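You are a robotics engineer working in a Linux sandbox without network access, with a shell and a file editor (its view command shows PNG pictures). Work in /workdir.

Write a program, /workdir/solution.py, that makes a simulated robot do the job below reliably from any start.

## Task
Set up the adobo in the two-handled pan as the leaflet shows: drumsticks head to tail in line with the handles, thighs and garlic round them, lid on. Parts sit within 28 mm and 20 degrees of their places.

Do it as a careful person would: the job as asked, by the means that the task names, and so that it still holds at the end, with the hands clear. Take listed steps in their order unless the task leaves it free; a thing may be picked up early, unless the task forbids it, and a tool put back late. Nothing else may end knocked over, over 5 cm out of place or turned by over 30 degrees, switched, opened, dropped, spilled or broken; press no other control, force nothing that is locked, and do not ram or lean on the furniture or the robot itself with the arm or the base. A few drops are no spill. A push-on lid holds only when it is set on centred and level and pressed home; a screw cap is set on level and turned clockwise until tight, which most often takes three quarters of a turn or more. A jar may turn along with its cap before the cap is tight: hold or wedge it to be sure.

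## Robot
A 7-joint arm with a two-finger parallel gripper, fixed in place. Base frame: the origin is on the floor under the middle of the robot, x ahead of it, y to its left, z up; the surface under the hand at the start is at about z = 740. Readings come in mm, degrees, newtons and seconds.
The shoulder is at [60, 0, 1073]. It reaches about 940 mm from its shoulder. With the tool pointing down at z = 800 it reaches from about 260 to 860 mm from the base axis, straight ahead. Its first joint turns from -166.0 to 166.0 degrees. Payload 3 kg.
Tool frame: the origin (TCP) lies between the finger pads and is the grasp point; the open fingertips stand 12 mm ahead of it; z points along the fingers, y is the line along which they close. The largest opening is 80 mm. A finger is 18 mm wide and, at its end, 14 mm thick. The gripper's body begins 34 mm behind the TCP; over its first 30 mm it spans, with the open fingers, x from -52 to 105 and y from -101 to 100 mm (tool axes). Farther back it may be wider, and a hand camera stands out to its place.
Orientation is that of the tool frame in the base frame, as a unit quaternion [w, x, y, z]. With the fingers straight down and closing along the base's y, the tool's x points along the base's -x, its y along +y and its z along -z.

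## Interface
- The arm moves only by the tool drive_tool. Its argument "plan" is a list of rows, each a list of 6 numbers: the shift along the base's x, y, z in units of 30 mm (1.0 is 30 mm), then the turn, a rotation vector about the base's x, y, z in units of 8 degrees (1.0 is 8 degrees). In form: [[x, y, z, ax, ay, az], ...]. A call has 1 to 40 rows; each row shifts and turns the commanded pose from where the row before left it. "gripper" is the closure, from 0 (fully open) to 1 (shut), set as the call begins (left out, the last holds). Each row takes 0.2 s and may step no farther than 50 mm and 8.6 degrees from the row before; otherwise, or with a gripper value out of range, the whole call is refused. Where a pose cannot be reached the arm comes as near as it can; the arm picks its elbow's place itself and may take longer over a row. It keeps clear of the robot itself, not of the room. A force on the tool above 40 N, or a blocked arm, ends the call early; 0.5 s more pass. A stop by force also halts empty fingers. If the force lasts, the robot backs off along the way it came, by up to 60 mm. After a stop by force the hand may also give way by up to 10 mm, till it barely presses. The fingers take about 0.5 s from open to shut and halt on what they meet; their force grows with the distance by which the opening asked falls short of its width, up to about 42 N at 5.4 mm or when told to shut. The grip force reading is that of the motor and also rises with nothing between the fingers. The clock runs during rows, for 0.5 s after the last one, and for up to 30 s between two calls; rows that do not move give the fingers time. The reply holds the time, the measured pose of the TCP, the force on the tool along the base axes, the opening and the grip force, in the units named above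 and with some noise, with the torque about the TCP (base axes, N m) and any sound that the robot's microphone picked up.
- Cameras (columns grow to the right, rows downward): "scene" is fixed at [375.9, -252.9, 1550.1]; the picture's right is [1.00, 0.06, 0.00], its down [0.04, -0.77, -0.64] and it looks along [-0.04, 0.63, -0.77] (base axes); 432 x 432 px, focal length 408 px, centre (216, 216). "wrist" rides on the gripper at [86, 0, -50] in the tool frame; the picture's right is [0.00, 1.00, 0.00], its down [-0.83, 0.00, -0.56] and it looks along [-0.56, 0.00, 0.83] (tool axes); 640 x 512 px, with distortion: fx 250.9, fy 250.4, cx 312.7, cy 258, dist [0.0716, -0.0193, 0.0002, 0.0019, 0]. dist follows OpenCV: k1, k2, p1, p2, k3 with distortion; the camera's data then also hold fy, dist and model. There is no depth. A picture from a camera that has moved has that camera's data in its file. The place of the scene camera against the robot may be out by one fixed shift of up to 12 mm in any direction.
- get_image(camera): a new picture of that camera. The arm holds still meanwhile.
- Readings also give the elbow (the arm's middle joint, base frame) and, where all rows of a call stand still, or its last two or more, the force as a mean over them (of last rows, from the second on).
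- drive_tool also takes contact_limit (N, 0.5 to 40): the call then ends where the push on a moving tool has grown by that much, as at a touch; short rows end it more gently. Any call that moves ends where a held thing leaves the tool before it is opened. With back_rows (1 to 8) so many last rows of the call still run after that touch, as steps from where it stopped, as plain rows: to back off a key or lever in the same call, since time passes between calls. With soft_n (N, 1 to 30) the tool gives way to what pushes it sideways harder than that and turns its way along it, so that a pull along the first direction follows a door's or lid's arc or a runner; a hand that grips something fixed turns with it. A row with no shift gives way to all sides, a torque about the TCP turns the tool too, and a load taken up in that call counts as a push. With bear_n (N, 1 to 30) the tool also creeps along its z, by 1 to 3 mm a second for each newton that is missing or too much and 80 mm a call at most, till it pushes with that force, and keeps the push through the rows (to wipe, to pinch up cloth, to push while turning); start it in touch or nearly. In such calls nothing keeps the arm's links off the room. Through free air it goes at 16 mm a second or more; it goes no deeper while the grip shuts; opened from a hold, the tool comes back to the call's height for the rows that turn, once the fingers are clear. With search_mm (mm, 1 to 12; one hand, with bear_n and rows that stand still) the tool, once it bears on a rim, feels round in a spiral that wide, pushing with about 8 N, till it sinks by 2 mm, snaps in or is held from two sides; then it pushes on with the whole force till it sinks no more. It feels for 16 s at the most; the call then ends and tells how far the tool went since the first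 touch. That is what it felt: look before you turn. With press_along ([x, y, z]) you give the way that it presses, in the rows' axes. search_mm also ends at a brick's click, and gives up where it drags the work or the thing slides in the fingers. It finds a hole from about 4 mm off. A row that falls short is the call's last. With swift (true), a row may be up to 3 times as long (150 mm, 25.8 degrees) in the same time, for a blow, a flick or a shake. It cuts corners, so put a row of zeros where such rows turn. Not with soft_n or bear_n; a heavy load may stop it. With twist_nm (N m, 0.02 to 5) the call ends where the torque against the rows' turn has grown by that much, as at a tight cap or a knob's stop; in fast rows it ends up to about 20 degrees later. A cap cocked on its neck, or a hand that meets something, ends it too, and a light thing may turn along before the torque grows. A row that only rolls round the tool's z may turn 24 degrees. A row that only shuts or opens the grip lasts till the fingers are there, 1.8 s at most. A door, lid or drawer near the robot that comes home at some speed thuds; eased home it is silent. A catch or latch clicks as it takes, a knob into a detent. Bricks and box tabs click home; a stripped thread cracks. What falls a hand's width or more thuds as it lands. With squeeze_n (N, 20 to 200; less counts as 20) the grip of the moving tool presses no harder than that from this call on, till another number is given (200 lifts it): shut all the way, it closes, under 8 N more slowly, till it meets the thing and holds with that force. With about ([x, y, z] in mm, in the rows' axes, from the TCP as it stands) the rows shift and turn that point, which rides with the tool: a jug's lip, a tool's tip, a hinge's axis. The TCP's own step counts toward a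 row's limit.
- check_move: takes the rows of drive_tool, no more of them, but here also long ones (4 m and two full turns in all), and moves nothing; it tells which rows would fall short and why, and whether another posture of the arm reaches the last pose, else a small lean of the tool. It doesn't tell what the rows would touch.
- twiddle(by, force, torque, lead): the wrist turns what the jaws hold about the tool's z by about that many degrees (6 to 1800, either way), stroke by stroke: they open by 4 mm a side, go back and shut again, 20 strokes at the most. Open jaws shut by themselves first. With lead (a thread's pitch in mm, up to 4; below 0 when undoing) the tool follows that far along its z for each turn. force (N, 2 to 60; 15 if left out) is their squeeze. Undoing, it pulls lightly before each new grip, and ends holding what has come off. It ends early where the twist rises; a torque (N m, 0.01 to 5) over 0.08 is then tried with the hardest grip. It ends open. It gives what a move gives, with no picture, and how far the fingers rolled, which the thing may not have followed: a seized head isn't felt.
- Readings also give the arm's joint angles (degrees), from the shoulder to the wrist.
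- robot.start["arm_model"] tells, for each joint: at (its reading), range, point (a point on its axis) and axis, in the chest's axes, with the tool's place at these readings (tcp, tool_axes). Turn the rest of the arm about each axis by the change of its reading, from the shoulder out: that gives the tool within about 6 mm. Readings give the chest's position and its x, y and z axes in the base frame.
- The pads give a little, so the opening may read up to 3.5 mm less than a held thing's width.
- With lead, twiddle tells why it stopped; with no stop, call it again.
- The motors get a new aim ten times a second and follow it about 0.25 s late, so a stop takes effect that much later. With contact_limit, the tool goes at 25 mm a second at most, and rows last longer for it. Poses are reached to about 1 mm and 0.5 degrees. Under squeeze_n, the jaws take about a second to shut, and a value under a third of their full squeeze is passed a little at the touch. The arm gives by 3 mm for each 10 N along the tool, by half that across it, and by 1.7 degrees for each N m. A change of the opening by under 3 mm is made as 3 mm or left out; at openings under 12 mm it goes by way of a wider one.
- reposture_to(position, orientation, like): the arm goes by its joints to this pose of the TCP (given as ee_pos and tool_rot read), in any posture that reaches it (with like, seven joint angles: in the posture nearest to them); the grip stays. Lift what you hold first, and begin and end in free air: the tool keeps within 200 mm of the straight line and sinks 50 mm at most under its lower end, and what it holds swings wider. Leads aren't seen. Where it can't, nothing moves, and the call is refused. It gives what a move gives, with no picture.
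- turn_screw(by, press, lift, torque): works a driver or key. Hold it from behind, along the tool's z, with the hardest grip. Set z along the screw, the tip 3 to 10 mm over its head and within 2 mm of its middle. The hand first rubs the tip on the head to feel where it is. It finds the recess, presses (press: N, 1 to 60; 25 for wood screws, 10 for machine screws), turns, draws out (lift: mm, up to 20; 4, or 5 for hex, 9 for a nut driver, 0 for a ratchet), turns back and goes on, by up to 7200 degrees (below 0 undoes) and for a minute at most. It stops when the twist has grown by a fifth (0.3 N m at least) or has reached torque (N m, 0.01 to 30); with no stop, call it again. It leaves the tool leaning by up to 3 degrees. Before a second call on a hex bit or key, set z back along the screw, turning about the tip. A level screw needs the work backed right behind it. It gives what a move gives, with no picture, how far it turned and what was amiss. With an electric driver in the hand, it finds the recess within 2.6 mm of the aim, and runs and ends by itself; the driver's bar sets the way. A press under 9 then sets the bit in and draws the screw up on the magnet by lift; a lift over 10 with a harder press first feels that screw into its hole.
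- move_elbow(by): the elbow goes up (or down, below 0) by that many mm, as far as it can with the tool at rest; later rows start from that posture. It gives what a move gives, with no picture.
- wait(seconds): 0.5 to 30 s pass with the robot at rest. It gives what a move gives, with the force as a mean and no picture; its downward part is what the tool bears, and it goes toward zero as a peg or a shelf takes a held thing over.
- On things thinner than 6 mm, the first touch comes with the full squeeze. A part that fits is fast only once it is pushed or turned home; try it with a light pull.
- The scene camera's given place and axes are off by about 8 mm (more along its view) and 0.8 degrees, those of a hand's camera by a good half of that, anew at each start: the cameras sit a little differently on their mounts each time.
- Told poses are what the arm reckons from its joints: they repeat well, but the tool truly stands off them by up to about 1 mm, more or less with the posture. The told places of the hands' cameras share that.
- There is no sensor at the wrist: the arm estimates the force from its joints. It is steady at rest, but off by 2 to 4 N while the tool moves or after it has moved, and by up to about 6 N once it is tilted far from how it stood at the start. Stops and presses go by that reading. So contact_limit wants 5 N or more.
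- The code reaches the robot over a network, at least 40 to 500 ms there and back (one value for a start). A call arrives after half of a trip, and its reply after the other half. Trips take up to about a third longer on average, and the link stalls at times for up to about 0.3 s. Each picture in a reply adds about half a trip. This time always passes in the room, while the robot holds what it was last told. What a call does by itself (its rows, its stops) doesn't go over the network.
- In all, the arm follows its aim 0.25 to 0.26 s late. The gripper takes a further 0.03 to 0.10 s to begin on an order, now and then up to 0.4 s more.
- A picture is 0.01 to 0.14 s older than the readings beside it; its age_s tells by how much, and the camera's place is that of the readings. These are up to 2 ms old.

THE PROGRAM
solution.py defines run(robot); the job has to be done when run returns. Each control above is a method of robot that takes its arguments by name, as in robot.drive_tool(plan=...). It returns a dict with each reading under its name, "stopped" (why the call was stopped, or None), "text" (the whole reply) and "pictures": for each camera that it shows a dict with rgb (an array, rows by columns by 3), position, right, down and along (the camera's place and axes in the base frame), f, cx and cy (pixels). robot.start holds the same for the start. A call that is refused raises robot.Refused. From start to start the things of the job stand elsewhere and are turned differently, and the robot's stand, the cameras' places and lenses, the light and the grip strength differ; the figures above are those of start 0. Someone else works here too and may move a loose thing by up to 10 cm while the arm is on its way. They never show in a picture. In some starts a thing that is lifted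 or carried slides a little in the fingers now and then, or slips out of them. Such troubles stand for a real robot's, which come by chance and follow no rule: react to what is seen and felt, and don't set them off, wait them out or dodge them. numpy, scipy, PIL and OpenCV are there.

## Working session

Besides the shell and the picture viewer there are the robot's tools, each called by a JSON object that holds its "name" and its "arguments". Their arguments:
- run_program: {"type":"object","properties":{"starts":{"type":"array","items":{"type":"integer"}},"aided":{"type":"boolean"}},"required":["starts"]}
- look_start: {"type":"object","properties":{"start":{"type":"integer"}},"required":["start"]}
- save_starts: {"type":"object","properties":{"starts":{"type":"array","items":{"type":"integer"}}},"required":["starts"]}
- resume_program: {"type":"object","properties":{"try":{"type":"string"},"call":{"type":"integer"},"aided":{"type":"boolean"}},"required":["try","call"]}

Start 0 reads:
t: 0.0
ee_pos: [324.0, 456.3, 1081.6]
tool_rot: [0.0, -0.001, 1.0, 0.0]
wrist_force: [0.0, 0.0, 0.0]
wrist_torque: [0.0, 0.0, 0.0]
grip_width: 80.0
grasp_force: 0.0
joint angles: [58.2, -3.9, 1.7, 121.6, 0.1, 62.3, 59.8]
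elbow: [90.0, 53.0, 1394.1]
chest position: [0.1, -0.0, 1072.9]
chest axes: [[1.0, 0.0, 0.0], [0.0, 1.0, 0.0], [0.0, 0.0, 1.0]]
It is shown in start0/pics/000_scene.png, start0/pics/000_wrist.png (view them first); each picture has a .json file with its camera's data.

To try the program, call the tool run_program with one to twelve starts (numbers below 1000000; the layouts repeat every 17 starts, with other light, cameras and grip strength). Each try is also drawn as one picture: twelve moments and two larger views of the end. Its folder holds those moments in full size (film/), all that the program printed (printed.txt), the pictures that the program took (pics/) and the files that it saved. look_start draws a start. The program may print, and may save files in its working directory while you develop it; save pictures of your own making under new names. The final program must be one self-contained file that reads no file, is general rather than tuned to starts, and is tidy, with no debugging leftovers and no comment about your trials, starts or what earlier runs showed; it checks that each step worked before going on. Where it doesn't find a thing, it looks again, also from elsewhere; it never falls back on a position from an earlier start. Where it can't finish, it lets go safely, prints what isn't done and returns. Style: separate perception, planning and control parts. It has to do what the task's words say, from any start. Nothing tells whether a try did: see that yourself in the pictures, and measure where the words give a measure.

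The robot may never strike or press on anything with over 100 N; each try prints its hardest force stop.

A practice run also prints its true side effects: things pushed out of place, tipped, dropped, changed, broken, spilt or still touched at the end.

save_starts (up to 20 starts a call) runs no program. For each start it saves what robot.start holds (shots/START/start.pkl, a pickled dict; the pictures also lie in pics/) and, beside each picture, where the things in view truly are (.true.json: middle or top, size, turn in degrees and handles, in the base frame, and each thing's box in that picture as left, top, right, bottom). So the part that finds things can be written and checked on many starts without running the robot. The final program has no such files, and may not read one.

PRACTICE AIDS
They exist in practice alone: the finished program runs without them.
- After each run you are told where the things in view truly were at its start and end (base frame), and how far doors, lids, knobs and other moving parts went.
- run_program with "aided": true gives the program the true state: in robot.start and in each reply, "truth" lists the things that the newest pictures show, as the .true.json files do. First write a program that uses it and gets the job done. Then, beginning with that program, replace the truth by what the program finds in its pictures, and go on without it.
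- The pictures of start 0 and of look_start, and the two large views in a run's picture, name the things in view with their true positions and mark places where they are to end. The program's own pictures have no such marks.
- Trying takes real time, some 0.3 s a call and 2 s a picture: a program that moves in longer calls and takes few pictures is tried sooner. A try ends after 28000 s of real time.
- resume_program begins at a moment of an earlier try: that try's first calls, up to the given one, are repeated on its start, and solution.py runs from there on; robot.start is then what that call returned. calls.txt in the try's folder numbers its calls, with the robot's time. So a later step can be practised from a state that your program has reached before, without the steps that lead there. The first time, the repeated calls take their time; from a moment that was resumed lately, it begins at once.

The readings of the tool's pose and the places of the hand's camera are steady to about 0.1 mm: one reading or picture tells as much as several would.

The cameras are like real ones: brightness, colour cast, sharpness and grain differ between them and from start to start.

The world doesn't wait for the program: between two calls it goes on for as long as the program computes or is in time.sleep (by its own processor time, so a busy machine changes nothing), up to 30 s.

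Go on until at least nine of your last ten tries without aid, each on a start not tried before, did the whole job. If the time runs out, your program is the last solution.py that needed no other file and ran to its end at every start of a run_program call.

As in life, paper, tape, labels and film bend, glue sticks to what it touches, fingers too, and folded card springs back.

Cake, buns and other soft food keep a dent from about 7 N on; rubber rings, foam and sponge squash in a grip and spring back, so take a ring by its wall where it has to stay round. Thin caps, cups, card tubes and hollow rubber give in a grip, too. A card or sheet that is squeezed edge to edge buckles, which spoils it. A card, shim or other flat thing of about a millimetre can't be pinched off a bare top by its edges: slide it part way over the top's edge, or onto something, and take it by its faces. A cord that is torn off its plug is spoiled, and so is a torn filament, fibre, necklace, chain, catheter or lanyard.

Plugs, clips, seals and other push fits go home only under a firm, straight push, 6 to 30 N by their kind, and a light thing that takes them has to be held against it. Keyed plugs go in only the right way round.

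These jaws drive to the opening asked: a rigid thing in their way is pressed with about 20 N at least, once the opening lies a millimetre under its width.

```bash
cd /workdir; ls -laR . | head -50; cat start0/pics/*.json; nproc; free -g; python3 -c "import cv2, scipy, numpy; print(cv2.__version__, scipy.__version__, numpy.__version__)"; pip list 2>/dev/null
```

```text
.:
total 16
drwxr-xr-x  4 agent agent 4096 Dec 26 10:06 .
drwxr-xr-x 22 root  root  4096 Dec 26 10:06 ..
drwxr-xr-x  2 agent agent 4096 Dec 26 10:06 pics
drwxr-xr-x  3 agent agent 4096 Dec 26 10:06 start0

./pics:
total 8
drwxr-xr-x 2 agent agent 4096 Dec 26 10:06 .
drwxr-xr-x 4 agent agent 4096 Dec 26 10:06 ..

./start0:
total 12
drwxr-xr-x 3 agent agent 4096 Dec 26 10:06 .
drwxr-xr-x 4 agent agent 4096 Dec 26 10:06 ..
drwxr-xr-x 2 agent agent 4096 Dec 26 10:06 pics

./start0/pics:
total 756
drwxr-xr-x 2 agent agent   4096 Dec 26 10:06 .
drwxr-xr-x 3 agent agent   4096 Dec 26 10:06 ..
-rw-r--r-- 1 agent agent    194 Jan  1  1970 000_scene.json
-rw-r--r-- 1 agent agent 318499 Jan  1  1970 000_scene.png
-rw-r--r-- 1 agent agent    273 Jan  1  1970 000_wrist.json
-rw-r--r-- 1 agent agent 434327 Jan  1  1970 000_wrist.png
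{"position": [375.9, -252.9, 1550.1], "right": [0.9983, 0.058, 0.0], "down": [0.0448, -0.7707, -0.6356], "along": [-0.0369, 0.6346, -0.772], "f": 408.3, "cx": 216.0, "cy": 216.0, "age_s": 0.099}{"position": [238.4, 456.5, 1132.4], "right": [-0.0011, 1.0, -0.0022], "down": [0.8266, 0.0022, 0.5627], "along": [0.5627, -0.0013, -0.8266], "f": 250.9, "cx": 312.7, "cy": 258.0, "fy": 250.4, "dist": [0.0716, -0.0193, 0.0002, 0.0019, 0], "model": "radial", "age_s": 0.047}2
               total        used        free      shared  buff/cache   available
Mem:               3           0           3           0           0           3
Swap:              0           0           0
4.12.0 1.16.1 2.3.5
```

View /workdir/start0/pics/000_scene.png

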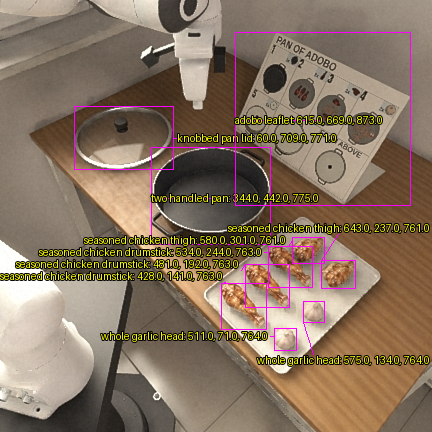

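View /workdir/start0/pics/000_wrist.png

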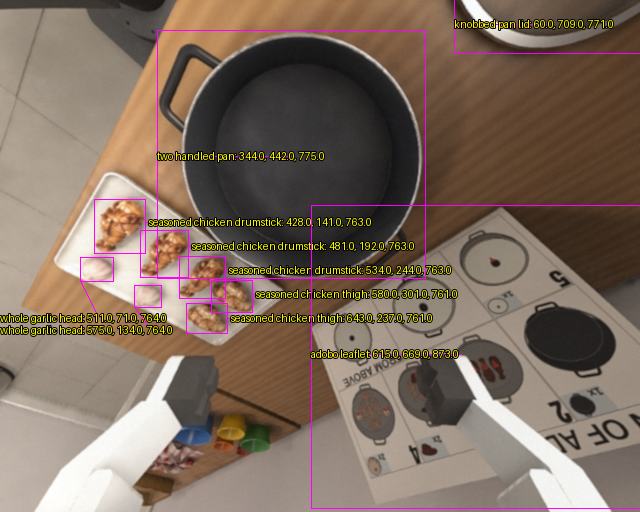

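{"name": "save_starts", "arguments": {"starts": [0,1,2,3,4,5,6,7,8,9,10,11,12,13,14,15,16]}}

```text
shots/0: start.pkl, pics/000_scene.true.json, pics/000_wrist.true.json
shots/1: start.pkl, pics/000_scene.true.json, pics/000_wrist.true.json
shots/2: start.pkl, pics/000_scene.true.json, pics/000_wrist.true.json
shots/3: start.pkl, pics/000_scene.true.json, pics/000_wrist.true.json
shots/4: start.pkl, pics/000_scene.true.json, pics/000_wrist.true.json
shots/5: start.pkl, pics/000_scene.true.json, pics/000_wrist.true.json
shots/6: start.pkl, pics/000_scene.true.json, pics/000_wrist.true.json
shots/7: start.pkl, pics/000_scene.true.json, pics/000_wrist.true.json
shots/8: start.pkl, pics/000_scene.true.json, pics/000_wrist.true.json
shots/9: start.pkl, pics/000_scene.true.json, pics/000_wrist.true.json
shots/10: start.pkl, pics/000_scene.true.json, pics/000_wrist.true.json
shots/11: start.pkl, pics/000_scene.true.json, pics/000_wrist.true.json
shots/12: start.pkl, pics/000_scene.true.json, pics/000_wrist.true.json
shots/13: start.pkl, pics/000_scene.true.json, pics/000_wrist.true.json
shots/14: start.pkl, pics/000_scene.true.json, pics/000_wrist.true.json
shots/15: start.pkl, pics/000_scene.true.json, pics/000_wrist.true.json
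shots/16: start.pkl, pics/000_scene.true.json, pics/000_wrist.true.json
```

{"name": "look_start", "arguments": {"start": 1}}

```text
t: 0.0
ee_pos: [367.0, 317.5, 1042.0]
tool_rot: [0.0, 0.0, 1.0, 0.0]
wrist_force: [0.0, 0.0, 0.0]
wrist_torque: [0.0, 0.0, 0.0]
grip_width: 80.0
grasp_force: 0.1
joint angles: [45.6, -16.2, 0.3, 140.9, 0.1, 55.3, 45.9]
elbow: [53.1, -6.1, 1398.9]
chest position: [0.1, -0.1, 1072.8]
chest axes: [[1.0, 0.0, 0.0], [0.0, 1.0, 0.0], [0.0, 0.0, 1.0]]
pictures: runs/002_start1/pics/000_scene.png, runs/002_start1/pics/000_wrist.png
```

```bash
cd /workdir; ls -R shots/0 runs; cat shots/0/pics/000_scene.true.json; echo; cat shots/0/pics/000_wrist.true.json; python3 -c "
import pickle
d=pickle.load(open('shots/0/start.pkl','rb'))
for k,v in d.items():
    if k=='pictures':
        for c,p in v.items(): print(c,{a:(b.shape if a=='rgb' else b) for a,b in p.items()})
    else: print(k,repr(v))
"
```

```text
runs:
002_start1

runs/002_start1:
pics

runs/002_start1/pics:
000_scene.json
000_scene.png
000_wrist.json
000_wrist.png

shots/0:
pics
start.pkl

shots/0/pics:
000_scene.json
000_scene.png
000_scene.true.json
000_wrist.json
000_wrist.png
000_wrist.true.json
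{"time_s": 0.0, "things": [{"name": "two handled pan", "centre": [344.0, 442.0, 775.0], "size": [294.0, 364.0, 71.0], "yaw": -40.0, "tilt": 0, "foot_top_z": [740.0, 811.0], "box": [151, 147, 270, 244]}, {"name": "seasoned chicken drumstick", "centre": [428.0, 141.0, 763.0], "size": [122.0, 47.0, 38.0], "yaw": -46.0, "tilt": 3, "foot_top_z": [742.0, 784.0], "box": [221, 283, 266, 329]}, {"name": "seasoned chicken drumstick", "centre": [481.0, 192.0, 763.0], "size": [122.0, 47.0, 38.0], "yaw": -46.0, "tilt": 3, "foot_top_z": [742.0, 784.0], "box": [245, 264, 289, 307]}, {"name": "seasoned chicken drumstick", "centre": [534.0, 244.0, 763.0], "size": [122.0, 47.0, 38.0], "yaw": -46.0, "tilt": 3, "foot_top_z": [742.0, 784.0], "box": [268, 246, 312, 287]}, {"name": "seasoned chicken thigh", "centre": [580.0, 301.0, 761.0], "size": [90.0, 54.0, 34.0], "yaw": 44.0, "tilt": 0, "foot_top_z": [744.0, 778.0], "box": [292, 237, 324, 263]}, {"name": "whole garlic head", "centre": [511.0, 71.0, 764.0], "size": [43.0, 43.0, 41.0], "yaw": -46.0, "tilt": 0, "foot_top_z": [744.0, 785.0], "box": [274, 328, 296, 350]}, {"name": "seasoned chicken thigh", "centre": [643.0, 237.0, 761.0], "size": [90.0, 54.0, 34.0], "yaw": 44.0, "tilt": 0, "foot_top_z": [744.0, 778.0], "box": [321, 260, 355, 288]}, {"name": "whole garlic head", "centre": [575.0, 134.0, 764.0], "size": [43.0, 43.0, 41.0], "yaw": -46.0, "tilt": 0, "foot_top_z": [744.0, 785.0], "box": [303, 301, 324, 322]}, {"name": "knobbed pan lid", "centre": [60.0, 709.0, 771.0], "size": [300.0, 300.0, 63.0], "yaw": 29.0, "tilt": 0, "foot_top_z": [740.0, 803.0], "box": [74, 106, 173, 169]}, {"name": "adobo leaflet", "centre": [615.0, 669.0, 873.0], "size": [420.0, 193.0, 265.0], "yaw": -46.0, "tilt": 0, "foot_top_z": [740.0, 1005.0], "box": [235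, 32, 410, 205]}]}
{"time_s": 0.0, "things": [{"name": "two handled pan", "centre": [344.0, 442.0, 775.0], "size": [294.0, 364.0, 71.0], "yaw": -40.0, "tilt": 0, "foot_top_z": [740.0, 811.0], "box": [157, 30, 425, 278]}, {"name": "seasoned chicken drumstick", "centre": [428.0, 141.0, 763.0], "size": [122.0, 47.0, 38.0], "yaw": -46.0, "tilt": 3, "foot_top_z": [742.0, 784.0], "box": [94, 199, 145, 253]}, {"name": "seasoned chicken drumstick", "centre": [481.0, 192.0, 763.0], "size": [122.0, 47.0, 38.0], "yaw": -46.0, "tilt": 3, "foot_top_z": [742.0, 784.0], "box": [140, 230, 188, 277]}, {"name": "seasoned chicken drumstick", "centre": [534.0, 244.0, 763.0], "size": [122.0, 47.0, 38.0], "yaw": -46.0, "tilt": 3, "foot_top_z": [742.0, 784.0], "box": [179, 256, 225, 298]}, {"name": "seasoned chicken thigh", "centre": [580.0, 301.0, 761.0], "size": [90.0, 54.0, 34.0], "yaw": 44.0, "tilt": 0, "foot_top_z": [744.0, 778.0], "box": [211, 280, 252, 312]}, {"name": "whole garlic head", "centre": [511.0, 71.0, 764.0], "size": [43.0, 43.0, 41.0], "yaw": -46.0, "tilt": 0, "foot_top_z": [744.0, 785.0], "box": [80, 257, 113, 281]}, {"name": "seasoned chicken thigh", "centre": [643.0, 237.0, 761.0], "size": [90.0, 54.0, 34.0], "yaw": 44.0, "tilt": 0, "foot_top_z": [744.0, 778.0], "box": [186, 303, 227, 333]}, {"name": "whole garlic head", "centre": [575.0, 134.0, 764.0], "size": [43.0, 43.0, 41.0], "yaw": -46.0, "tilt": 0, "foot_top_z": [744.0, 785.0], "box": [134, 285, 161, 307]}, {"name": "knobbed pan lid", "centre": [60.0, 709.0, 771.0], "size": [300.0, 300.0, 63.0], "yaw": 29.0, "tilt": 0, "foot_top_z": [740.0, 803.0], "box": [454, -3, 643, 53]}, {"name": "adobo leaflet", "centre": [615.0, 669.0, 873.0], "size": [420.0, 193.0, 265.0], "yaw": -46.0, "tilt": 0, "foot_top_z": [740.0, 1005.0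], "box": [311, 205, 643, 508]}]}stopped None
text 't: 0.0\nee_pos: [324.0, 456.3, 1081.6]\ntool_rot: [0.0, -0.001, 1.0, 0.0]\nwrist_force: [0.0, 0.0, 0.0]\nwrist_torque: [0.0, 0.0, 0.0]\ngrip_width: 80.0\ngrasp_force: 0.0\njoint angles: [58.2, -3.9, 1.7, 121.6, 0.1, 62.3, 59.8]\nelbow: [90.0, 53.0, 1394.1]\nchest position: [0.1, -0.0, 1072.9]\nchest axes: [[1.0, 0.0, 0.0], [0.0, 1.0, 0.0], [0.0, 0.0, 1.0]]'
t 0.0
ee_pos [324.0, 456.3, 1081.6]
tool_rot [0.0, -0.001, 1.0, 0.0]
wrist_force [0.0, 0.0, 0.0]
wrist_torque [0.0, 0.0, 0.0]
grip_width 80.0
grasp_force 0.0
joint angles [58.2, -3.9, 1.7, 121.6, 0.1, 62.3, 59.8]
elbow [90.0, 53.0, 1394.1]
chest position [0.1, -0.0, 1072.9]
chest axes [[1.0, 0.0, 0.0], [0.0, 1.0, 0.0], [0.0, 0.0, 1.0]]
scene {'position': array([ 375.9, -252.9, 1550.1]), 'right': array([0.9983, 0.058 , 0.    ]), 'down': array([ 0.0448, -0.7707, -0.6356]), 'along': array([-0.0369,  0.6346, -0.772 ]), 'f': 408.3, 'cx': 216.0, 'cy': 216.0, 'age_s': 0.099, 'rgb': (432, 432, 3)}
wrist {'position': array([ 238.4,  456.5, 1132.4]), 'right': array([-0.0011,  1.    , -0.0022]), 'down': array([0.8266, 0.0022, 0.5627]), 'along': array([ 0.5627, -0.0013, -0.8266]), 'f': 250.9, 'cx': 312.7, 'cy': 258.0, 'fy': 250.4, 'dist': array([ 0.0716, -0.0193,  0.0002,  0.0019,  0.    ]), 'model': 'radial', 'age_s': 0.047, 'rgb': (512, 640, 3)}
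arm_model {'at': [58.24, -3.9, 1.66, 121.56, 0.12, 62.34, 59.77], 'range': [[-164.0, 164.0], [-99.0, 99.0], [-164.0, 164.0], [6.0, 174.0], [-164.0, 164.0], [-33.0, 179.0], [-209.0, 119.0]], 'point': [[60.0, 0.0, 0.0], [60.0, 0.0, 0.0], [48.7, -18.3, 315.3], [90.0, 53.0, 320.9], [279.9, 380.2, 215.6], [279.9, 380.2, 215.6], [324.1, 456.3, 108.6]], 'axis': [[0.0, 0.0, 1.0], [-0.8503, 0.5264, 0.0], [-0.0358, -0.0578, 0.9977], [-0.8651, 0.5015, -0.002], [0.445, 0.7658, -0.4643], [-0.8646, 0.5024, -0.0001], [0.0, -0.0001, -1.0]], 'slides': [False, False, False, False, False, False, False], 'tcp': [324.1, 456.3, 8.6], 'tool_axes': [[-1.0, -0.0012, 0.0], [-0.0012, 1.0, -0.0001], [0.0, -0.0001, -1.0]]}
```

View /workdir/runs/002_start1/pics/000_scene.png

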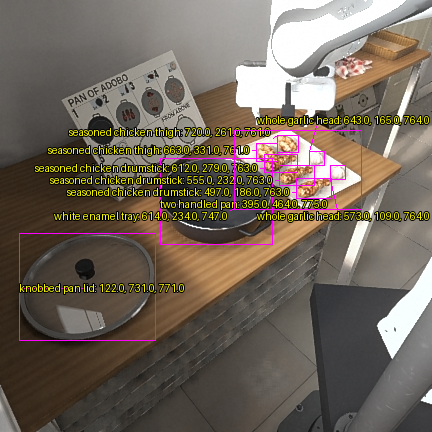

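```bash
cd /workdir; mkdir -p tmp; cat > mont.py <<'E'
import cv2, numpy as np, sys
def mont(files, cols, out, scale=1.0, labels=None):
    ims=[cv2.imread(f) if isinstance(f,str) else f for f in files]
    h=max(i.shape[0] for i in ims); w=max(i.shape[1] for i in ims)
    rows=(len(ims)+cols-1)//cols
    M=np.zeros((rows*h,cols*w,3),np.uint8)
    for k,i in enumerate(ims):
        i=i.copy()
        cv2.putText(i,str(labels[k] if labels else k),(5,20),0,0.7,(0,255,255),2)
        M[k//cols*h:k//cols*h+i.shape[0],k%cols*w:k%cols*w+i.shape[1]]=i
    if scale!=1: M=cv2.resize(M,None,fx=scale,fy=scale,interpolation=cv2.INTER_AREA if scale<1 else cv2.INTER_CUBIC)
    cv2.imwrite(out,M)
E
python3 -c "
from mont import *
mont([f'shots/{i}/pics/000_scene.png' for i in range(9)],3,'tmp/a.png')
mont([f'shots/{i}/pics/000_scene.png' for i in range(9,17)],3,'tmp/b.png',labels=list(range(9,17)))
mont([f'shots/{i}/pics/000_wrist.png' for i in range(9)],3,'tmp/c.png')
mont([f'shots/{i}/pics/000_wrist.png' for i in range(9,17)],3,'tmp/d.png',labels=list(range(9,17)))
import json,pickle
for i in range(17):
    d=pickle.load(open(f'shots/{i}/start.pkl','rb'))
    print(i,d['ee_pos'],d['tool_rot'],d['joint angles'],d['chest position'], d['pictures']['scene']['position'],d['pictures']['scene']['f'],d['pictures']['wrist']['f'])
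    seen={}
    for c in ['scene','wrist']:
        for t in json.load(open(f'shots/{i}/pics/000_{c}.true.json'))['things']:
            seen[(t['name'],tuple(t['centre']))]=t
    for k,t in sorted(seen.items()): print('    ',t['name'],t['centre'],t['size'],t['yaw'],t['tilt'],t['foot_top_z'])
"
```

```text
0 [324.0, 456.3, 1081.6] [0.0, -0.001, 1.0, 0.0] [58.2, -3.9, 1.7, 121.6, 0.1, 62.3, 59.8] [0.1, -0.0, 1072.9] [ 375.9 -252.9 1550.1] 408.3 250.9
     adobo leaflet [615.0, 669.0, 873.0] [420.0, 193.0, 265.0] -46.0 0 [740.0, 1005.0]
     knobbed pan lid [60.0, 709.0, 771.0] [300.0, 300.0, 63.0] 29.0 0 [740.0, 803.0]
     seasoned chicken drumstick [428.0, 141.0, 763.0] [122.0, 47.0, 38.0] -46.0 3 [742.0, 784.0]
     seasoned chicken drumstick [481.0, 192.0, 763.0] [122.0, 47.0, 38.0] -46.0 3 [742.0, 784.0]
     seasoned chicken drumstick [534.0, 244.0, 763.0] [122.0, 47.0, 38.0] -46.0 3 [742.0, 784.0]
     seasoned chicken thigh [580.0, 301.0, 761.0] [90.0, 54.0, 34.0] 44.0 0 [744.0, 778.0]
     seasoned chicken thigh [643.0, 237.0, 761.0] [90.0, 54.0, 34.0] 44.0 0 [744.0, 778.0]
     two handled pan [344.0, 442.0, 775.0] [294.0, 364.0, 71.0] -40.0 0 [740.0, 811.0]
     whole garlic head [511.0, 71.0, 764.0] [43.0, 43.0, 41.0] -46.0 0 [744.0, 785.0]
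     whole garlic head [575.0, 134.0, 764.0] [43.0, 43.0, 41.0] -46.0 0 [744.0, 785.0]
1 [367.0, 317.5, 1042.0] [0.0, 0.0, 1.0, 0.0] [45.6, -16.2, 0.3, 140.9, 0.1, 55.3, 45.9] [0.1, -0.1, 1072.8] [-421.1  378.9 1483.5] 393.5 250.9
     knobbed pan lid [122.0, 731.0, 771.0] [300.0, 300.0, 63.0] 133.0 0 [740.0, 803.0]
     seasoned chicken drumstick [497.0, 186.0, 763.0] [122.0, 47.0, 38.0] -51.0 3 [742.0, 784.0]
     seasoned chicken drumstick [555.0, 232.0, 763.0] [122.0, 47.0, 38.0] -51.0 3 [742.0, 784.0]
     seasoned chicken drumstick [612.0, 279.0, 763.0] [122.0, 47.0, 38.0] -51.0 3 [742.0, 784.0]
     seasoned chicken thigh [663.0, 331.0, 761.0] [90.0, 54.0, 34.0] 39.0 0 [744.0, 778.0]
     seasoned chicken thigh [720.0, 261.0, 761.0] [90.0, 54.0, 34.0] 39.0 0 [744.0, 778.0]
     two handled pan [395.0, 464.0, 775.0] [294.0, 364.0, 71.0] -45.0 0 [740.0, 811.0]
     white enamel tray [614.0, 234.0, 747.0] [240.0, 340.0, 14.0] -51.0 0 [740.0, 754.0]
     whole garlic head [573.0, 109.0, 764.0] [43.0, 43.0, 41.0] -51.0 0 [744.0, 785.0]
     whole garlic head [643.0, 165.0, 764.0] [43.0, 43.0, 41.0] -51.0 0 [744.0, 785.0]
2 [431.0, 76.6, 1077.8] [0.0, 0.0, 1.0, 0.0] [10.8, -30.3, 0.8, 147.6, 0.4, 62.7, 11.3] [-0.1, 0.1, 1073.0] [-414.9  538.9 1637.4] 371.2 250.9
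     knobbed pan lid [40.0, 715.0, 771.0] [300.0, 300.0, 63.0] -118.0 0 [740.0, 803.0]
     seasoned chicken drumstick [424.0, 166.0, 763.0] [122.0, 47.0, 38.0] -45.0 2 [742.0, 783.0]
     seasoned chicken drumstick [488.0, 239.0, 763.0] [122.0, 47.0, 38.0] -40.0 3 [742.0, 784.0]
     seasoned chicken drumstick [535.0, 296.0, 763.0] [122.0, 47.0, 38.0] -40.0 3 [742.0, 784.0]
     seasoned chicken thigh [574.0, 358.0, 761.0] [90.0, 54.0, 34.0] 50.0 0 [744.0, 778.0]
     seasoned chicken thigh [644.0, 301.0, 761.0] [90.0, 54.0, 34.0] 50.0 0 [744.0, 778.0]
     two handled pan [335.0, 478.0, 775.0] [294.0, 364.0, 71.0] -46.0 0 [740.0, 811.0]
     white enamel tray [545.0, 252.0, 747.0] [240.0, 340.0, 14.0] -40.0 0 [740.0, 754.0]
     whole garlic head [531.0, 122.0, 764.0] [43.0, 43.0, 41.0] -40.0 0 [744.0, 785.0]
     whole garlic head [588.0, 191.0, 764.0] [43.0, 43.0, 41.0] -40.0 0 [744.0, 785.0]
3 [425.9, 232.5, 1065.0] [0.0, 0.0, 1.0, 0.0] [30.6, -19.3, 1.7, 140.2, 0.7, 59.1, 31.9] [-0.1, 0.2, 1073.0] [ 683.4 -320.1 1319.7] 527.8 250.9
     knobbed pan lid [5.0, 679.0, 771.0] [300.0, 300.0, 63.0] -84.0 0 [740.0, 803.0]
     seasoned chicken drumstick [384.0, 152.0, 763.0] [122.0, 47.0, 38.0] -45.0 3 [742.0, 784.0]
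     seasoned chicken drumstick [437.0, 204.0, 763.0] [122.0, 47.0, 38.0] -45.0 3 [742.0, 784.0]
     seasoned chicken drumstick [489.0, 256.0, 763.0] [122.0, 47.0, 38.0] -45.0 3 [742.0, 784.0]
     seasoned chicken thigh [534.0, 315.0, 761.0] [90.0, 54.0, 34.0] 45.0 0 [744.0, 778.0]
     seasoned chicken thigh [598.0, 251.0, 761.0] [90.0, 54.0, 34.0] 45.0 0 [744.0, 778.0]
     two handled pan [294.0, 413.0, 775.0] [294.0, 364.0, 71.0] -45.0 0 [740.0, 811.0]
     white enamel tray [495.0, 212.0, 747.0] [240.0, 340.0, 14.0] -45.0 0 [740.0, 754.0]
     whole garlic head [457.0, 74.0, 764.0] [43.0, 43.0, 41.0] -10.0 0 [744.0, 785.0]
     whole garlic head [534.0, 115.0, 765.0] [43.0, 43.0, 41.0] 1.0 1 [744.0, 785.0]
4 [353.3, 419.4, 1090.4] [0.0, -0.001, 1.0, 0.0] [54.5, -6.9, 0.5, 123.6, 0.0, 63.3, 55.0] [0.1, -0.0, 1072.9] [ 584.3 -114.3 1639.3] 476.7 250.9
     adobo leaflet [458.0, 720.0, 873.0] [420.0, 193.0, 265.0] -41.0 0 [740.0, 1005.0]
     knobbed pan lid [-2.0, 699.0, 771.0] [300.0, 300.0, 63.0] -92.0 0 [740.0, 803.0]
     seasoned chicken drumstick [384.0, 152.0, 763.0] [122.0, 47.0, 38.0] -45.0 3 [742.0, 784.0]
     seasoned chicken drumstick [437.0, 204.0, 763.0] [122.0, 47.0, 38.0] -45.0 3 [742.0, 784.0]
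     seasoned chicken drumstick [489.0, 256.0, 763.0] [122.0, 47.0, 38.0] -45.0 3 [742.0, 784.0]
     seasoned chicken thigh [534.0, 315.0, 761.0] [90.0, 54.0, 34.0] 45.0 0 [744.0, 778.0]
     seasoned chicken thigh [598.0, 251.0, 761.0] [90.0, 54.0, 34.0] 45.0 0 [744.0, 778.0]
     two handled pan [275.0, 429.0, 775.0] [294.0, 364.0, 71.0] -41.0 0 [740.0, 811.0]
     white enamel tray [495.0, 212.0, 747.0] [240.0, 340.0, 14.0] -45.0 0 [740.0, 754.0]
     whole garlic head [439.0, 60.0, 765.0] [43.0, 43.0, 41.0] 71.0 0 [744.0, 785.0]
     whole garlic head [553.0, 133.0, 765.0] [43.0, 43.0, 41.0] -40.0 1 [744.0, 785.0]
5 [99.3, 391.6, 1048.9] [0.0, 0.0, 1.0, 0.0] [75.5, -25.9, 8.5, 148.2, 4.3, 57.5, 80.7] [0.0, -0.2, 1073.0] [ 597.6 -483.5 1680.1] 593.5 250.9
     knobbed pan lid [28.0, 798.0, 771.0] [300.0, 300.0, 63.0] -178.0 0 [740.0, 803.0]
     seasoned chicken drumstick [431.0, 251.0, 763.0] [122.0, 47.0, 38.0] -52.0 3 [742.0, 784.0]
     seasoned chicken drumstick [489.0, 297.0, 763.0] [122.0, 47.0, 38.0] -52.0 3 [742.0, 784.0]
     seasoned chicken drumstick [547.0, 342.0, 763.0] [122.0, 47.0, 38.0] -52.0 3 [742.0, 784.0]
     seasoned chicken thigh [599.0, 395.0, 761.0] [90.0, 54.0, 34.0] 38.0 0 [744.0, 778.0]
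     seasoned chicken thigh [654.0, 324.0, 761.0] [90.0, 54.0, 34.0] 38.0 0 [744.0, 778.0]
     two handled pan [320.0, 527.0, 775.0] [294.0, 364.0, 71.0] 139.0 0 [740.0, 811.0]
     whole garlic head [506.0, 173.0, 764.0] [43.0, 43.0, 41.0] -52.0 0 [744.0, 785.0]
     whole garlic head [576.0, 228.0, 764.0] [43.0, 43.0, 41.0] -52.0 0 [744.0, 785.0]
6 [485.7, 27.6, 1064.7] [0.0, 0.0, 1.0, 0.0] [3.3, -20.5, 0.4, 141.3, 0.2, 59.2, 3.6] [-0.1, -0.2, 1072.9] [-228.5  200.4 2149.9] 531.5 250.9
     knobbed pan lid [4.0, 691.0, 771.0] [300.0, 300.0, 63.0] -121.0 0 [740.0, 803.0]
     seasoned chicken drumstick [395.0, 163.0, 763.0] [122.0, 47.0, 38.0] -47.0 3 [742.0, 784.0]
     seasoned chicken drumstick [449.0, 213.0, 763.0] [122.0, 47.0, 38.0] -47.0 3 [742.0, 784.0]
     seasoned chicken drumstick [504.0, 263.0, 763.0] [122.0, 47.0, 38.0] -47.0 3 [742.0, 784.0]
     seasoned chicken thigh [551.0, 319.0, 761.0] [90.0, 54.0, 34.0] 43.0 0 [744.0, 778.0]
     seasoned chicken thigh [612.0, 253.0, 761.0] [90.0, 54.0, 34.0] 43.0 0 [744.0, 778.0]
     two handled pan [286.0, 431.0, 775.0] [294.0, 364.0, 71.0] -42.0 0 [740.0, 811.0]
     white enamel tray [508.0, 218.0, 747.0] [240.0, 340.0, 14.0] -47.0 0 [740.0, 754.0]
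     whole garlic head [478.0, 70.0, 764.0] [43.0, 43.0, 41.0] -121.0 0 [744.0, 785.0]
     whole garlic head [542.0, 152.0, 764.0] [43.0, 43.0, 41.0] -47.0 0 [744.0, 785.0]
7 [231.3, 391.6, 997.9] [0.0, 0.0, 1.0, -0.001] [65.9, -14.9, 0.5, 146.7, 0.2, 48.2, 66.3] [0.0, 0.2, 1073.0] [ 705.3 -252.9 1878.5] 593.5 250.9
     knobbed pan lid [98.0, 808.0, 771.0] [300.0, 300.0, 63.0] -136.0 0 [740.0, 803.0]
     seasoned chicken drumstick [513.0, 247.0, 763.0] [122.0, 47.0, 38.0] -40.0 3 [742.0, 784.0]
     seasoned chicken drumstick [561.0, 304.0, 763.0] [122.0, 47.0, 38.0] -40.0 3 [742.0, 784.0]
     seasoned chicken drumstick [608.0, 361.0, 763.0] [122.0, 47.0, 38.0] -40.0 3 [742.0, 784.0]
     seasoned chicken thigh [648.0, 422.0, 761.0] [90.0, 54.0, 34.0] 50.0 0 [744.0, 778.0]
     seasoned chicken thigh [717.0, 365.0, 761.0] [90.0, 54.0, 34.0] 50.0 0 [744.0, 778.0]
     two handled pan [389.0, 526.0, 775.0] [294.0, 364.0, 71.0] -46.0 0 [740.0, 811.0]
     whole garlic head [579.0, 167.0, 764.0] [43.0, 43.0, 41.0] 160.0 0 [744.0, 785.0]
     whole garlic head [660.0, 255.0, 764.0] [43.0, 43.0, 41.0] -40.0 0 [744.0, 785.0]
8 [178.8, 375.0, 1028.2] [0.0, 0.0, 1.0, 0.0] [70.9, -24.0, 1.5, 150.2, 0.8, 53.8, 71.8] [-0.0, -0.0, 1073.0] [ 386.9 -124.6 1723.8] 420.5 250.9
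     knobbed pan lid [73.0, 664.0, 771.0] [300.0, 300.0, 63.0] -164.0 0 [740.0, 803.0]
     seasoned chicken drumstick [469.0, 149.0, 763.0] [122.0, 47.0, 38.0] -44.0 3 [742.0, 784.0]
     seasoned chicken drumstick [521.0, 202.0, 763.0] [122.0, 47.0, 38.0] -44.0 3 [742.0, 784.0]
     seasoned chicken drumstick [572.0, 255.0, 763.0] [122.0, 47.0, 38.0] -44.0 3 [742.0, 784.0]
     seasoned chicken thigh [616.0, 314.0, 761.0] [90.0, 54.0, 34.0] 46.0 0 [744.0, 778.0]
     seasoned chicken thigh [681.0, 252.0, 761.0] [90.0, 54.0, 34.0] 46.0 0 [744.0, 778.0]
     two handled pan [360.0, 421.0, 775.0] [294.0, 364.0, 71.0] -44.0 0 [740.0, 811.0]
     whole garlic head [568.0, 84.0, 764.0] [43.0, 43.0, 41.0] -82.0 0 [744.0, 785.0]
     whole garlic head [617.0, 147.0, 764.0] [43.0, 43.0, 41.0] -44.0 0 [744.0, 785.0]
9 [190.3, 394.6, 1101.6] [0.0, 0.0, 1.0, 0.0] [70.8, -24.4, 0.9, 139.2, 0.4, 65.2, 71.4] [0.2, -0.0, 1073.1] [ 679.5  -76.1 1449.6] 421.6 250.9
     knobbed pan lid [84.0, 816.0, 771.0] [300.0, 300.0, 63.0] 135.0 0 [740.0, 803.0]
     seasoned chicken drumstick [401.0, 243.0, 763.0] [122.0, 47.0, 38.0] -43.0 3 [742.0, 784.0]
     seasoned chicken drumstick [452.0, 297.0, 763.0] [122.0, 47.0, 38.0] -43.0 3 [742.0, 784.0]
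     seasoned chicken drumstick [503.0, 351.0, 763.0] [122.0, 47.0, 38.0] -43.0 3 [742.0, 784.0]
     seasoned chicken thigh [546.0, 410.0, 761.0] [90.0, 54.0, 34.0] 47.0 0 [744.0, 778.0]
     seasoned chicken thigh [611.0, 348.0, 761.0] [90.0, 54.0, 34.0] 47.0 0 [744.0, 778.0]
     two handled pan [315.0, 547.0, 775.0] [294.0, 364.0, 71.0] -49.0 0 [740.0, 811.0]
     whole garlic head [506.0, 193.0, 764.0] [43.0, 43.0, 41.0] -15.0 0 [744.0, 785.0]
     whole garlic head [549.0, 242.0, 764.0] [43.0, 43.0, 41.0] -43.0 0 [744.0, 785.0]
10 [344.4, 441.4, 1084.9] [0.0, -0.001, 1.0, 0.0] [57.1, -4.4, 0.1, 121.7, 0.0, 62.7, 57.2] [0.1, 0.1, 1072.9] [ 574.5   31.1 1635.2] 488.3 250.9
     knobbed pan lid [82.0, 822.0, 771.0] [300.0, 300.0, 63.0] -37.0 0 [740.0, 803.0]
     seasoned chicken drumstick [446.0, 307.0, 763.0] [122.0, 47.0, 38.0] -50.0 3 [742.0, 784.0]
     seasoned chicken drumstick [502.0, 354.0, 763.0] [122.0, 47.0, 38.0] -50.0 3 [742.0, 784.0]
     seasoned chicken drumstick [559.0, 402.0, 763.0] [122.0, 47.0, 38.0] -50.0 3 [742.0, 784.0]
     seasoned chicken thigh [609.0, 456.0, 761.0] [90.0, 54.0, 34.0] 40.0 0 [744.0, 778.0]
     seasoned chicken thigh [667.0, 387.0, 761.0] [90.0, 54.0, 34.0] 40.0 0 [744.0, 778.0]
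     two handled pan [348.0, 600.0, 775.0] [294.0, 364.0, 71.0] -46.0 0 [740.0, 811.0]
     white enamel tray [561.0, 357.0, 747.0] [240.0, 340.0, 14.0] -50.0 0 [740.0, 754.0]
     whole garlic head [523.0, 199.0, 764.0] [43.0, 43.0, 41.0] 37.0 0 [744.0, 785.0]
     whole garlic head [592.0, 289.0, 764.0] [43.0, 43.0, 41.0] -50.0 0 [744.0, 785.0]
11 [343.4, -192.2, 1054.8] [-0.001, -0.001, 1.0, 0.0] [-30.6, -36.4, -3.4, 155.4, -2.3, 61.0, -32.2] [0.1, 0.2, 1073.0] [-103.3  800.5 2039.2] 593.5 250.9
     knobbed pan lid [479.0, 594.0, 771.0] [300.0, 300.0, 63.0] -144.0 0 [740.0, 803.0]
     seasoned chicken drumstick [385.0, -75.0, 763.0] [122.0, 47.0, 38.0] -94.0 3 [742.0, 784.0]
     seasoned chicken drumstick [459.0, -79.0, 763.0] [122.0, 47.0, 38.0] -94.0 3 [742.0, 784.0]
     seasoned chicken drumstick [533.0, -84.0, 763.0] [122.0, 47.0, 38.0] -94.0 3 [742.0, 784.0]
     seasoned chicken thigh [601.0, -169.0, 761.0] [90.0, 54.0, 34.0] -4.0 0 [744.0, 778.0]
     seasoned chicken thigh [606.0, -79.0, 761.0] [90.0, 54.0, 34.0] -4.0 0 [744.0, 778.0]
     two handled pan [506.0, 193.0, 775.0] [294.0, 364.0, 71.0] -92.0 0 [740.0, 811.0]
     white enamel tray [504.0, -118.0, 747.0] [240.0, 340.0, 14.0] -94.0 0 [740.0, 754.0]
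     whole garlic head [389.0, -183.0, 764.0] [43.0, 43.0, 41.0] -94.0 0 [744.0, 785.0]
     whole garlic head [504.0, -192.0, 764.0] [43.0, 43.0, 41.0] -123.0 0 [744.0, 785.0]
12 [378.4, 303.3, 1046.3] [0.0, 0.0, 1.0, 0.0] [43.4, -16.8, 0.2, 140.8, 0.0, 56.0, 43.6] [-0.0, -0.1, 1072.8] [ 440.5 -298.6 1539.2] 418.1 250.9
     adobo leaflet [617.0, 597.0, 873.0] [420.0, 193.0, 265.0] -36.0 0 [740.0, 1005.0]
     knobbed pan lid [33.0, 673.0, 771.0] [300.0, 300.0, 63.0] -73.0 0 [740.0, 803.0]
     seasoned chicken drumstick [421.0, 133.0, 763.0] [122.0, 47.0, 38.0] -45.0 3 [742.0, 784.0]
     seasoned chicken drumstick [481.0, 189.0, 763.0] [122.0, 47.0, 38.0] 131.0 1 [743.0, 783.0]
     seasoned chicken drumstick [526.0, 237.0, 763.0] [122.0, 47.0, 38.0] -45.0 3 [742.0, 784.0]
     seasoned chicken thigh [572.0, 295.0, 761.0] [90.0, 54.0, 34.0] 45.0 0 [744.0, 778.0]
     seasoned chicken thigh [635.0, 231.0, 761.0] [90.0, 54.0, 34.0] 45.0 0 [744.0, 778.0]
     two handled pan [325.0, 410.0, 775.0] [294.0, 364.0, 71.0] -40.0 0 [740.0, 811.0]
     white enamel tray [532.0, 193.0, 747.0] [240.0, 340.0, 14.0] -45.0 0 [740.0, 754.0]
     whole garlic head [490.0, 27.0, 764.0] [43.0, 43.0, 41.0] 32.0 0 [744.0, 785.0]
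     whole garlic head [569.0, 127.0, 764.0] [43.0, 43.0, 41.0] -45.0 0 [744.0, 785.0]
13 [372.6, -180.9, 1096.2] [0.0, 0.0, 1.0, 0.001] [-28.3, -34.7, -1.6, 148.0, -0.9, 66.6, -29.3] [0.1, -0.1, 1073.1] [ 343.  -642.1 1428.6] 498.3 250.9
     knobbed pan lid [580.0, 499.0, 771.0] [300.0, 300.0, 63.0] -117.0 0 [740.0, 803.0]
     seasoned chicken drumstick [488.0, -193.0, 763.0] [122.0, 47.0, 38.0] -89.0 3 [742.0, 784.0]
     seasoned chicken drumstick [562.0, -192.0, 763.0] [122.0, 47.0, 38.0] -89.0 3 [742.0, 784.0]
     seasoned chicken drumstick [636.0, -190.0, 763.0] [122.0, 47.0, 38.0] -89.0 3 [742.0, 784.0]
     seasoned chicken thigh [709.0, -179.0, 761.0] [90.0, 54.0, 34.0] 1.0 0 [744.0, 778.0]
     seasoned chicken thigh [711.0, -268.0, 761.0] [90.0, 54.0, 34.0] 1.0 0 [744.0, 778.0]
     two handled pan [608.0, 100.0, 775.0] [294.0, 364.0, 71.0] -93.0 0 [740.0, 811.0]
     white enamel tray [610.0, -226.0, 747.0] [240.0, 340.0, 14.0] -89.0 0 [740.0, 754.0]
     whole garlic head [502.0, -301.0, 764.0] [43.0, 43.0, 41.0] -89.0 0 [744.0, 785.0]
     whole garlic head [612.0, -295.0, 764.0] [43.0, 43.0, 41.0] 85.0 0 [744.0, 785.0]
14 [58.1, 468.5, 1064.4] [0.0, -0.001, 1.0, 0.001] [61.4, -14.8, 27.5, 134.1, 7.9, 59.2, 84.0] [0.2, -0.0, 1073.1] [ 335.7 -321.5 1397.6] 411.7 250.9
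     knobbed pan lid [174.0, 739.0, 771.0] [300.0, 300.0, 63.0] -135.0 0 [740.0, 803.0]
     seasoned chicken drumstick [482.0, 189.0, 763.0] [122.0, 47.0, 38.0] -46.0 3 [742.0, 784.0]
     seasoned chicken drumstick [535.0, 240.0, 763.0] [122.0, 47.0, 38.0] -46.0 3 [742.0, 784.0]
     seasoned chicken drumstick [588.0, 292.0, 763.0] [122.0, 47.0, 38.0] -46.0 3 [742.0, 784.0]
     seasoned chicken thigh [634.0, 350.0, 761.0] [90.0, 54.0, 34.0] 44.0 0 [744.0, 778.0]
     seasoned chicken thigh [697.0, 286.0, 761.0] [90.0, 54.0, 34.0] 44.0 0 [744.0, 778.0]
     two handled pan [404.0, 473.0, 775.0] [294.0, 364.0, 71.0] -42.0 0 [740.0, 811.0]
     whole garlic head [582.0, 101.0, 764.0] [43.0, 43.0, 41.0] -142.0 0 [744.0, 785.0]
     whole garlic head [623.0, 155.0, 764.0] [43.0, 43.0, 41.0] -158.0 0 [744.0, 785.0]
15 [111.5, 509.0, 1083.2] [0.0, 0.0, 1.0, 0.0] [77.1, -6.7, 6.9, 124.4, 0.9, 62.2, 83.5] [-0.1, -0.1, 1073.1] [ 491.8  -89.5 1621.2] 444.1 250.9
     knobbed pan lid [13.0, 809.0, 771.0] [300.0, 300.0, 63.0] -8.0 0 [740.0, 803.0]
     seasoned chicken drumstick [418.0, 240.0, 763.0] [122.0, 47.0, 38.0] -42.0 3 [742.0, 784.0]
     seasoned chicken drumstick [468.0, 294.0, 763.0] [122.0, 47.0, 38.0] -42.0 3 [742.0, 784.0]
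     seasoned chicken drumstick [518.0, 349.0, 763.0] [122.0, 47.0, 38.0] -42.0 3 [742.0, 784.0]
     seasoned chicken thigh [560.0, 409.0, 761.0] [90.0, 54.0, 34.0] 48.0 0 [744.0, 778.0]
     seasoned chicken thigh [627.0, 348.0, 761.0] [90.0, 54.0, 34.0] 48.0 0 [744.0, 778.0]
     two handled pan [300.0, 546.0, 775.0] [294.0, 364.0, 71.0] -43.0 0 [740.0, 811.0]
     whole garlic head [539.0, 213.0, 764.0] [43.0, 43.0, 41.0] 46.0 0 [744.0, 785.0]
     whole garlic head [586.0, 259.0, 764.0] [43.0, 43.0, 41.0] 24.0 0 [744.0, 785.0]
16 [402.0, 389.6, 1016.7] [0.0, 0.0, 1.0, 0.0] [48.1, -1.4, 0.6, 128.7, 0.0, 52.7, 48.7] [-0.1, 0.2, 1073.0] [ 694.5 -384.5 1760.9] 593.5 250.9
     knobbed pan lid [111.0, 792.0, 771.0] [300.0, 300.0, 63.0] -126.0 0 [740.0, 803.0]
     seasoned chicken drumstick [467.0, 243.0, 763.0] [122.0, 47.0, 38.0] -45.0 3 [742.0, 784.0]
     seasoned chicken drumstick [519.0, 295.0, 763.0] [122.0, 47.0, 38.0] -45.0 3 [742.0, 784.0]
     seasoned chicken drumstick [571.0, 348.0, 763.0] [122.0, 47.0, 38.0] -45.0 3 [742.0, 784.0]
     seasoned chicken thigh [616.0, 406.0, 761.0] [90.0, 54.0, 34.0] 45.0 0 [744.0, 778.0]
     seasoned chicken thigh [680.0, 342.0, 761.0] [90.0, 54.0, 34.0] 45.0 0 [744.0, 778.0]
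     two handled pan [381.0, 544.0, 775.0] [294.0, 364.0, 71.0] -40.0 0 [740.0, 811.0]
     white enamel tray [578.0, 303.0, 747.0] [240.0, 340.0, 14.0] -45.0 0 [740.0, 754.0]
     whole garlic head [551.0, 175.0, 764.0] [43.0, 43.0, 41.0] -45.0 0 [744.0, 785.0]
     whole garlic head [652.0, 240.0, 765.0] [43.0, 43.0, 41.0] 17.0 1 [744.0, 785.0]
```

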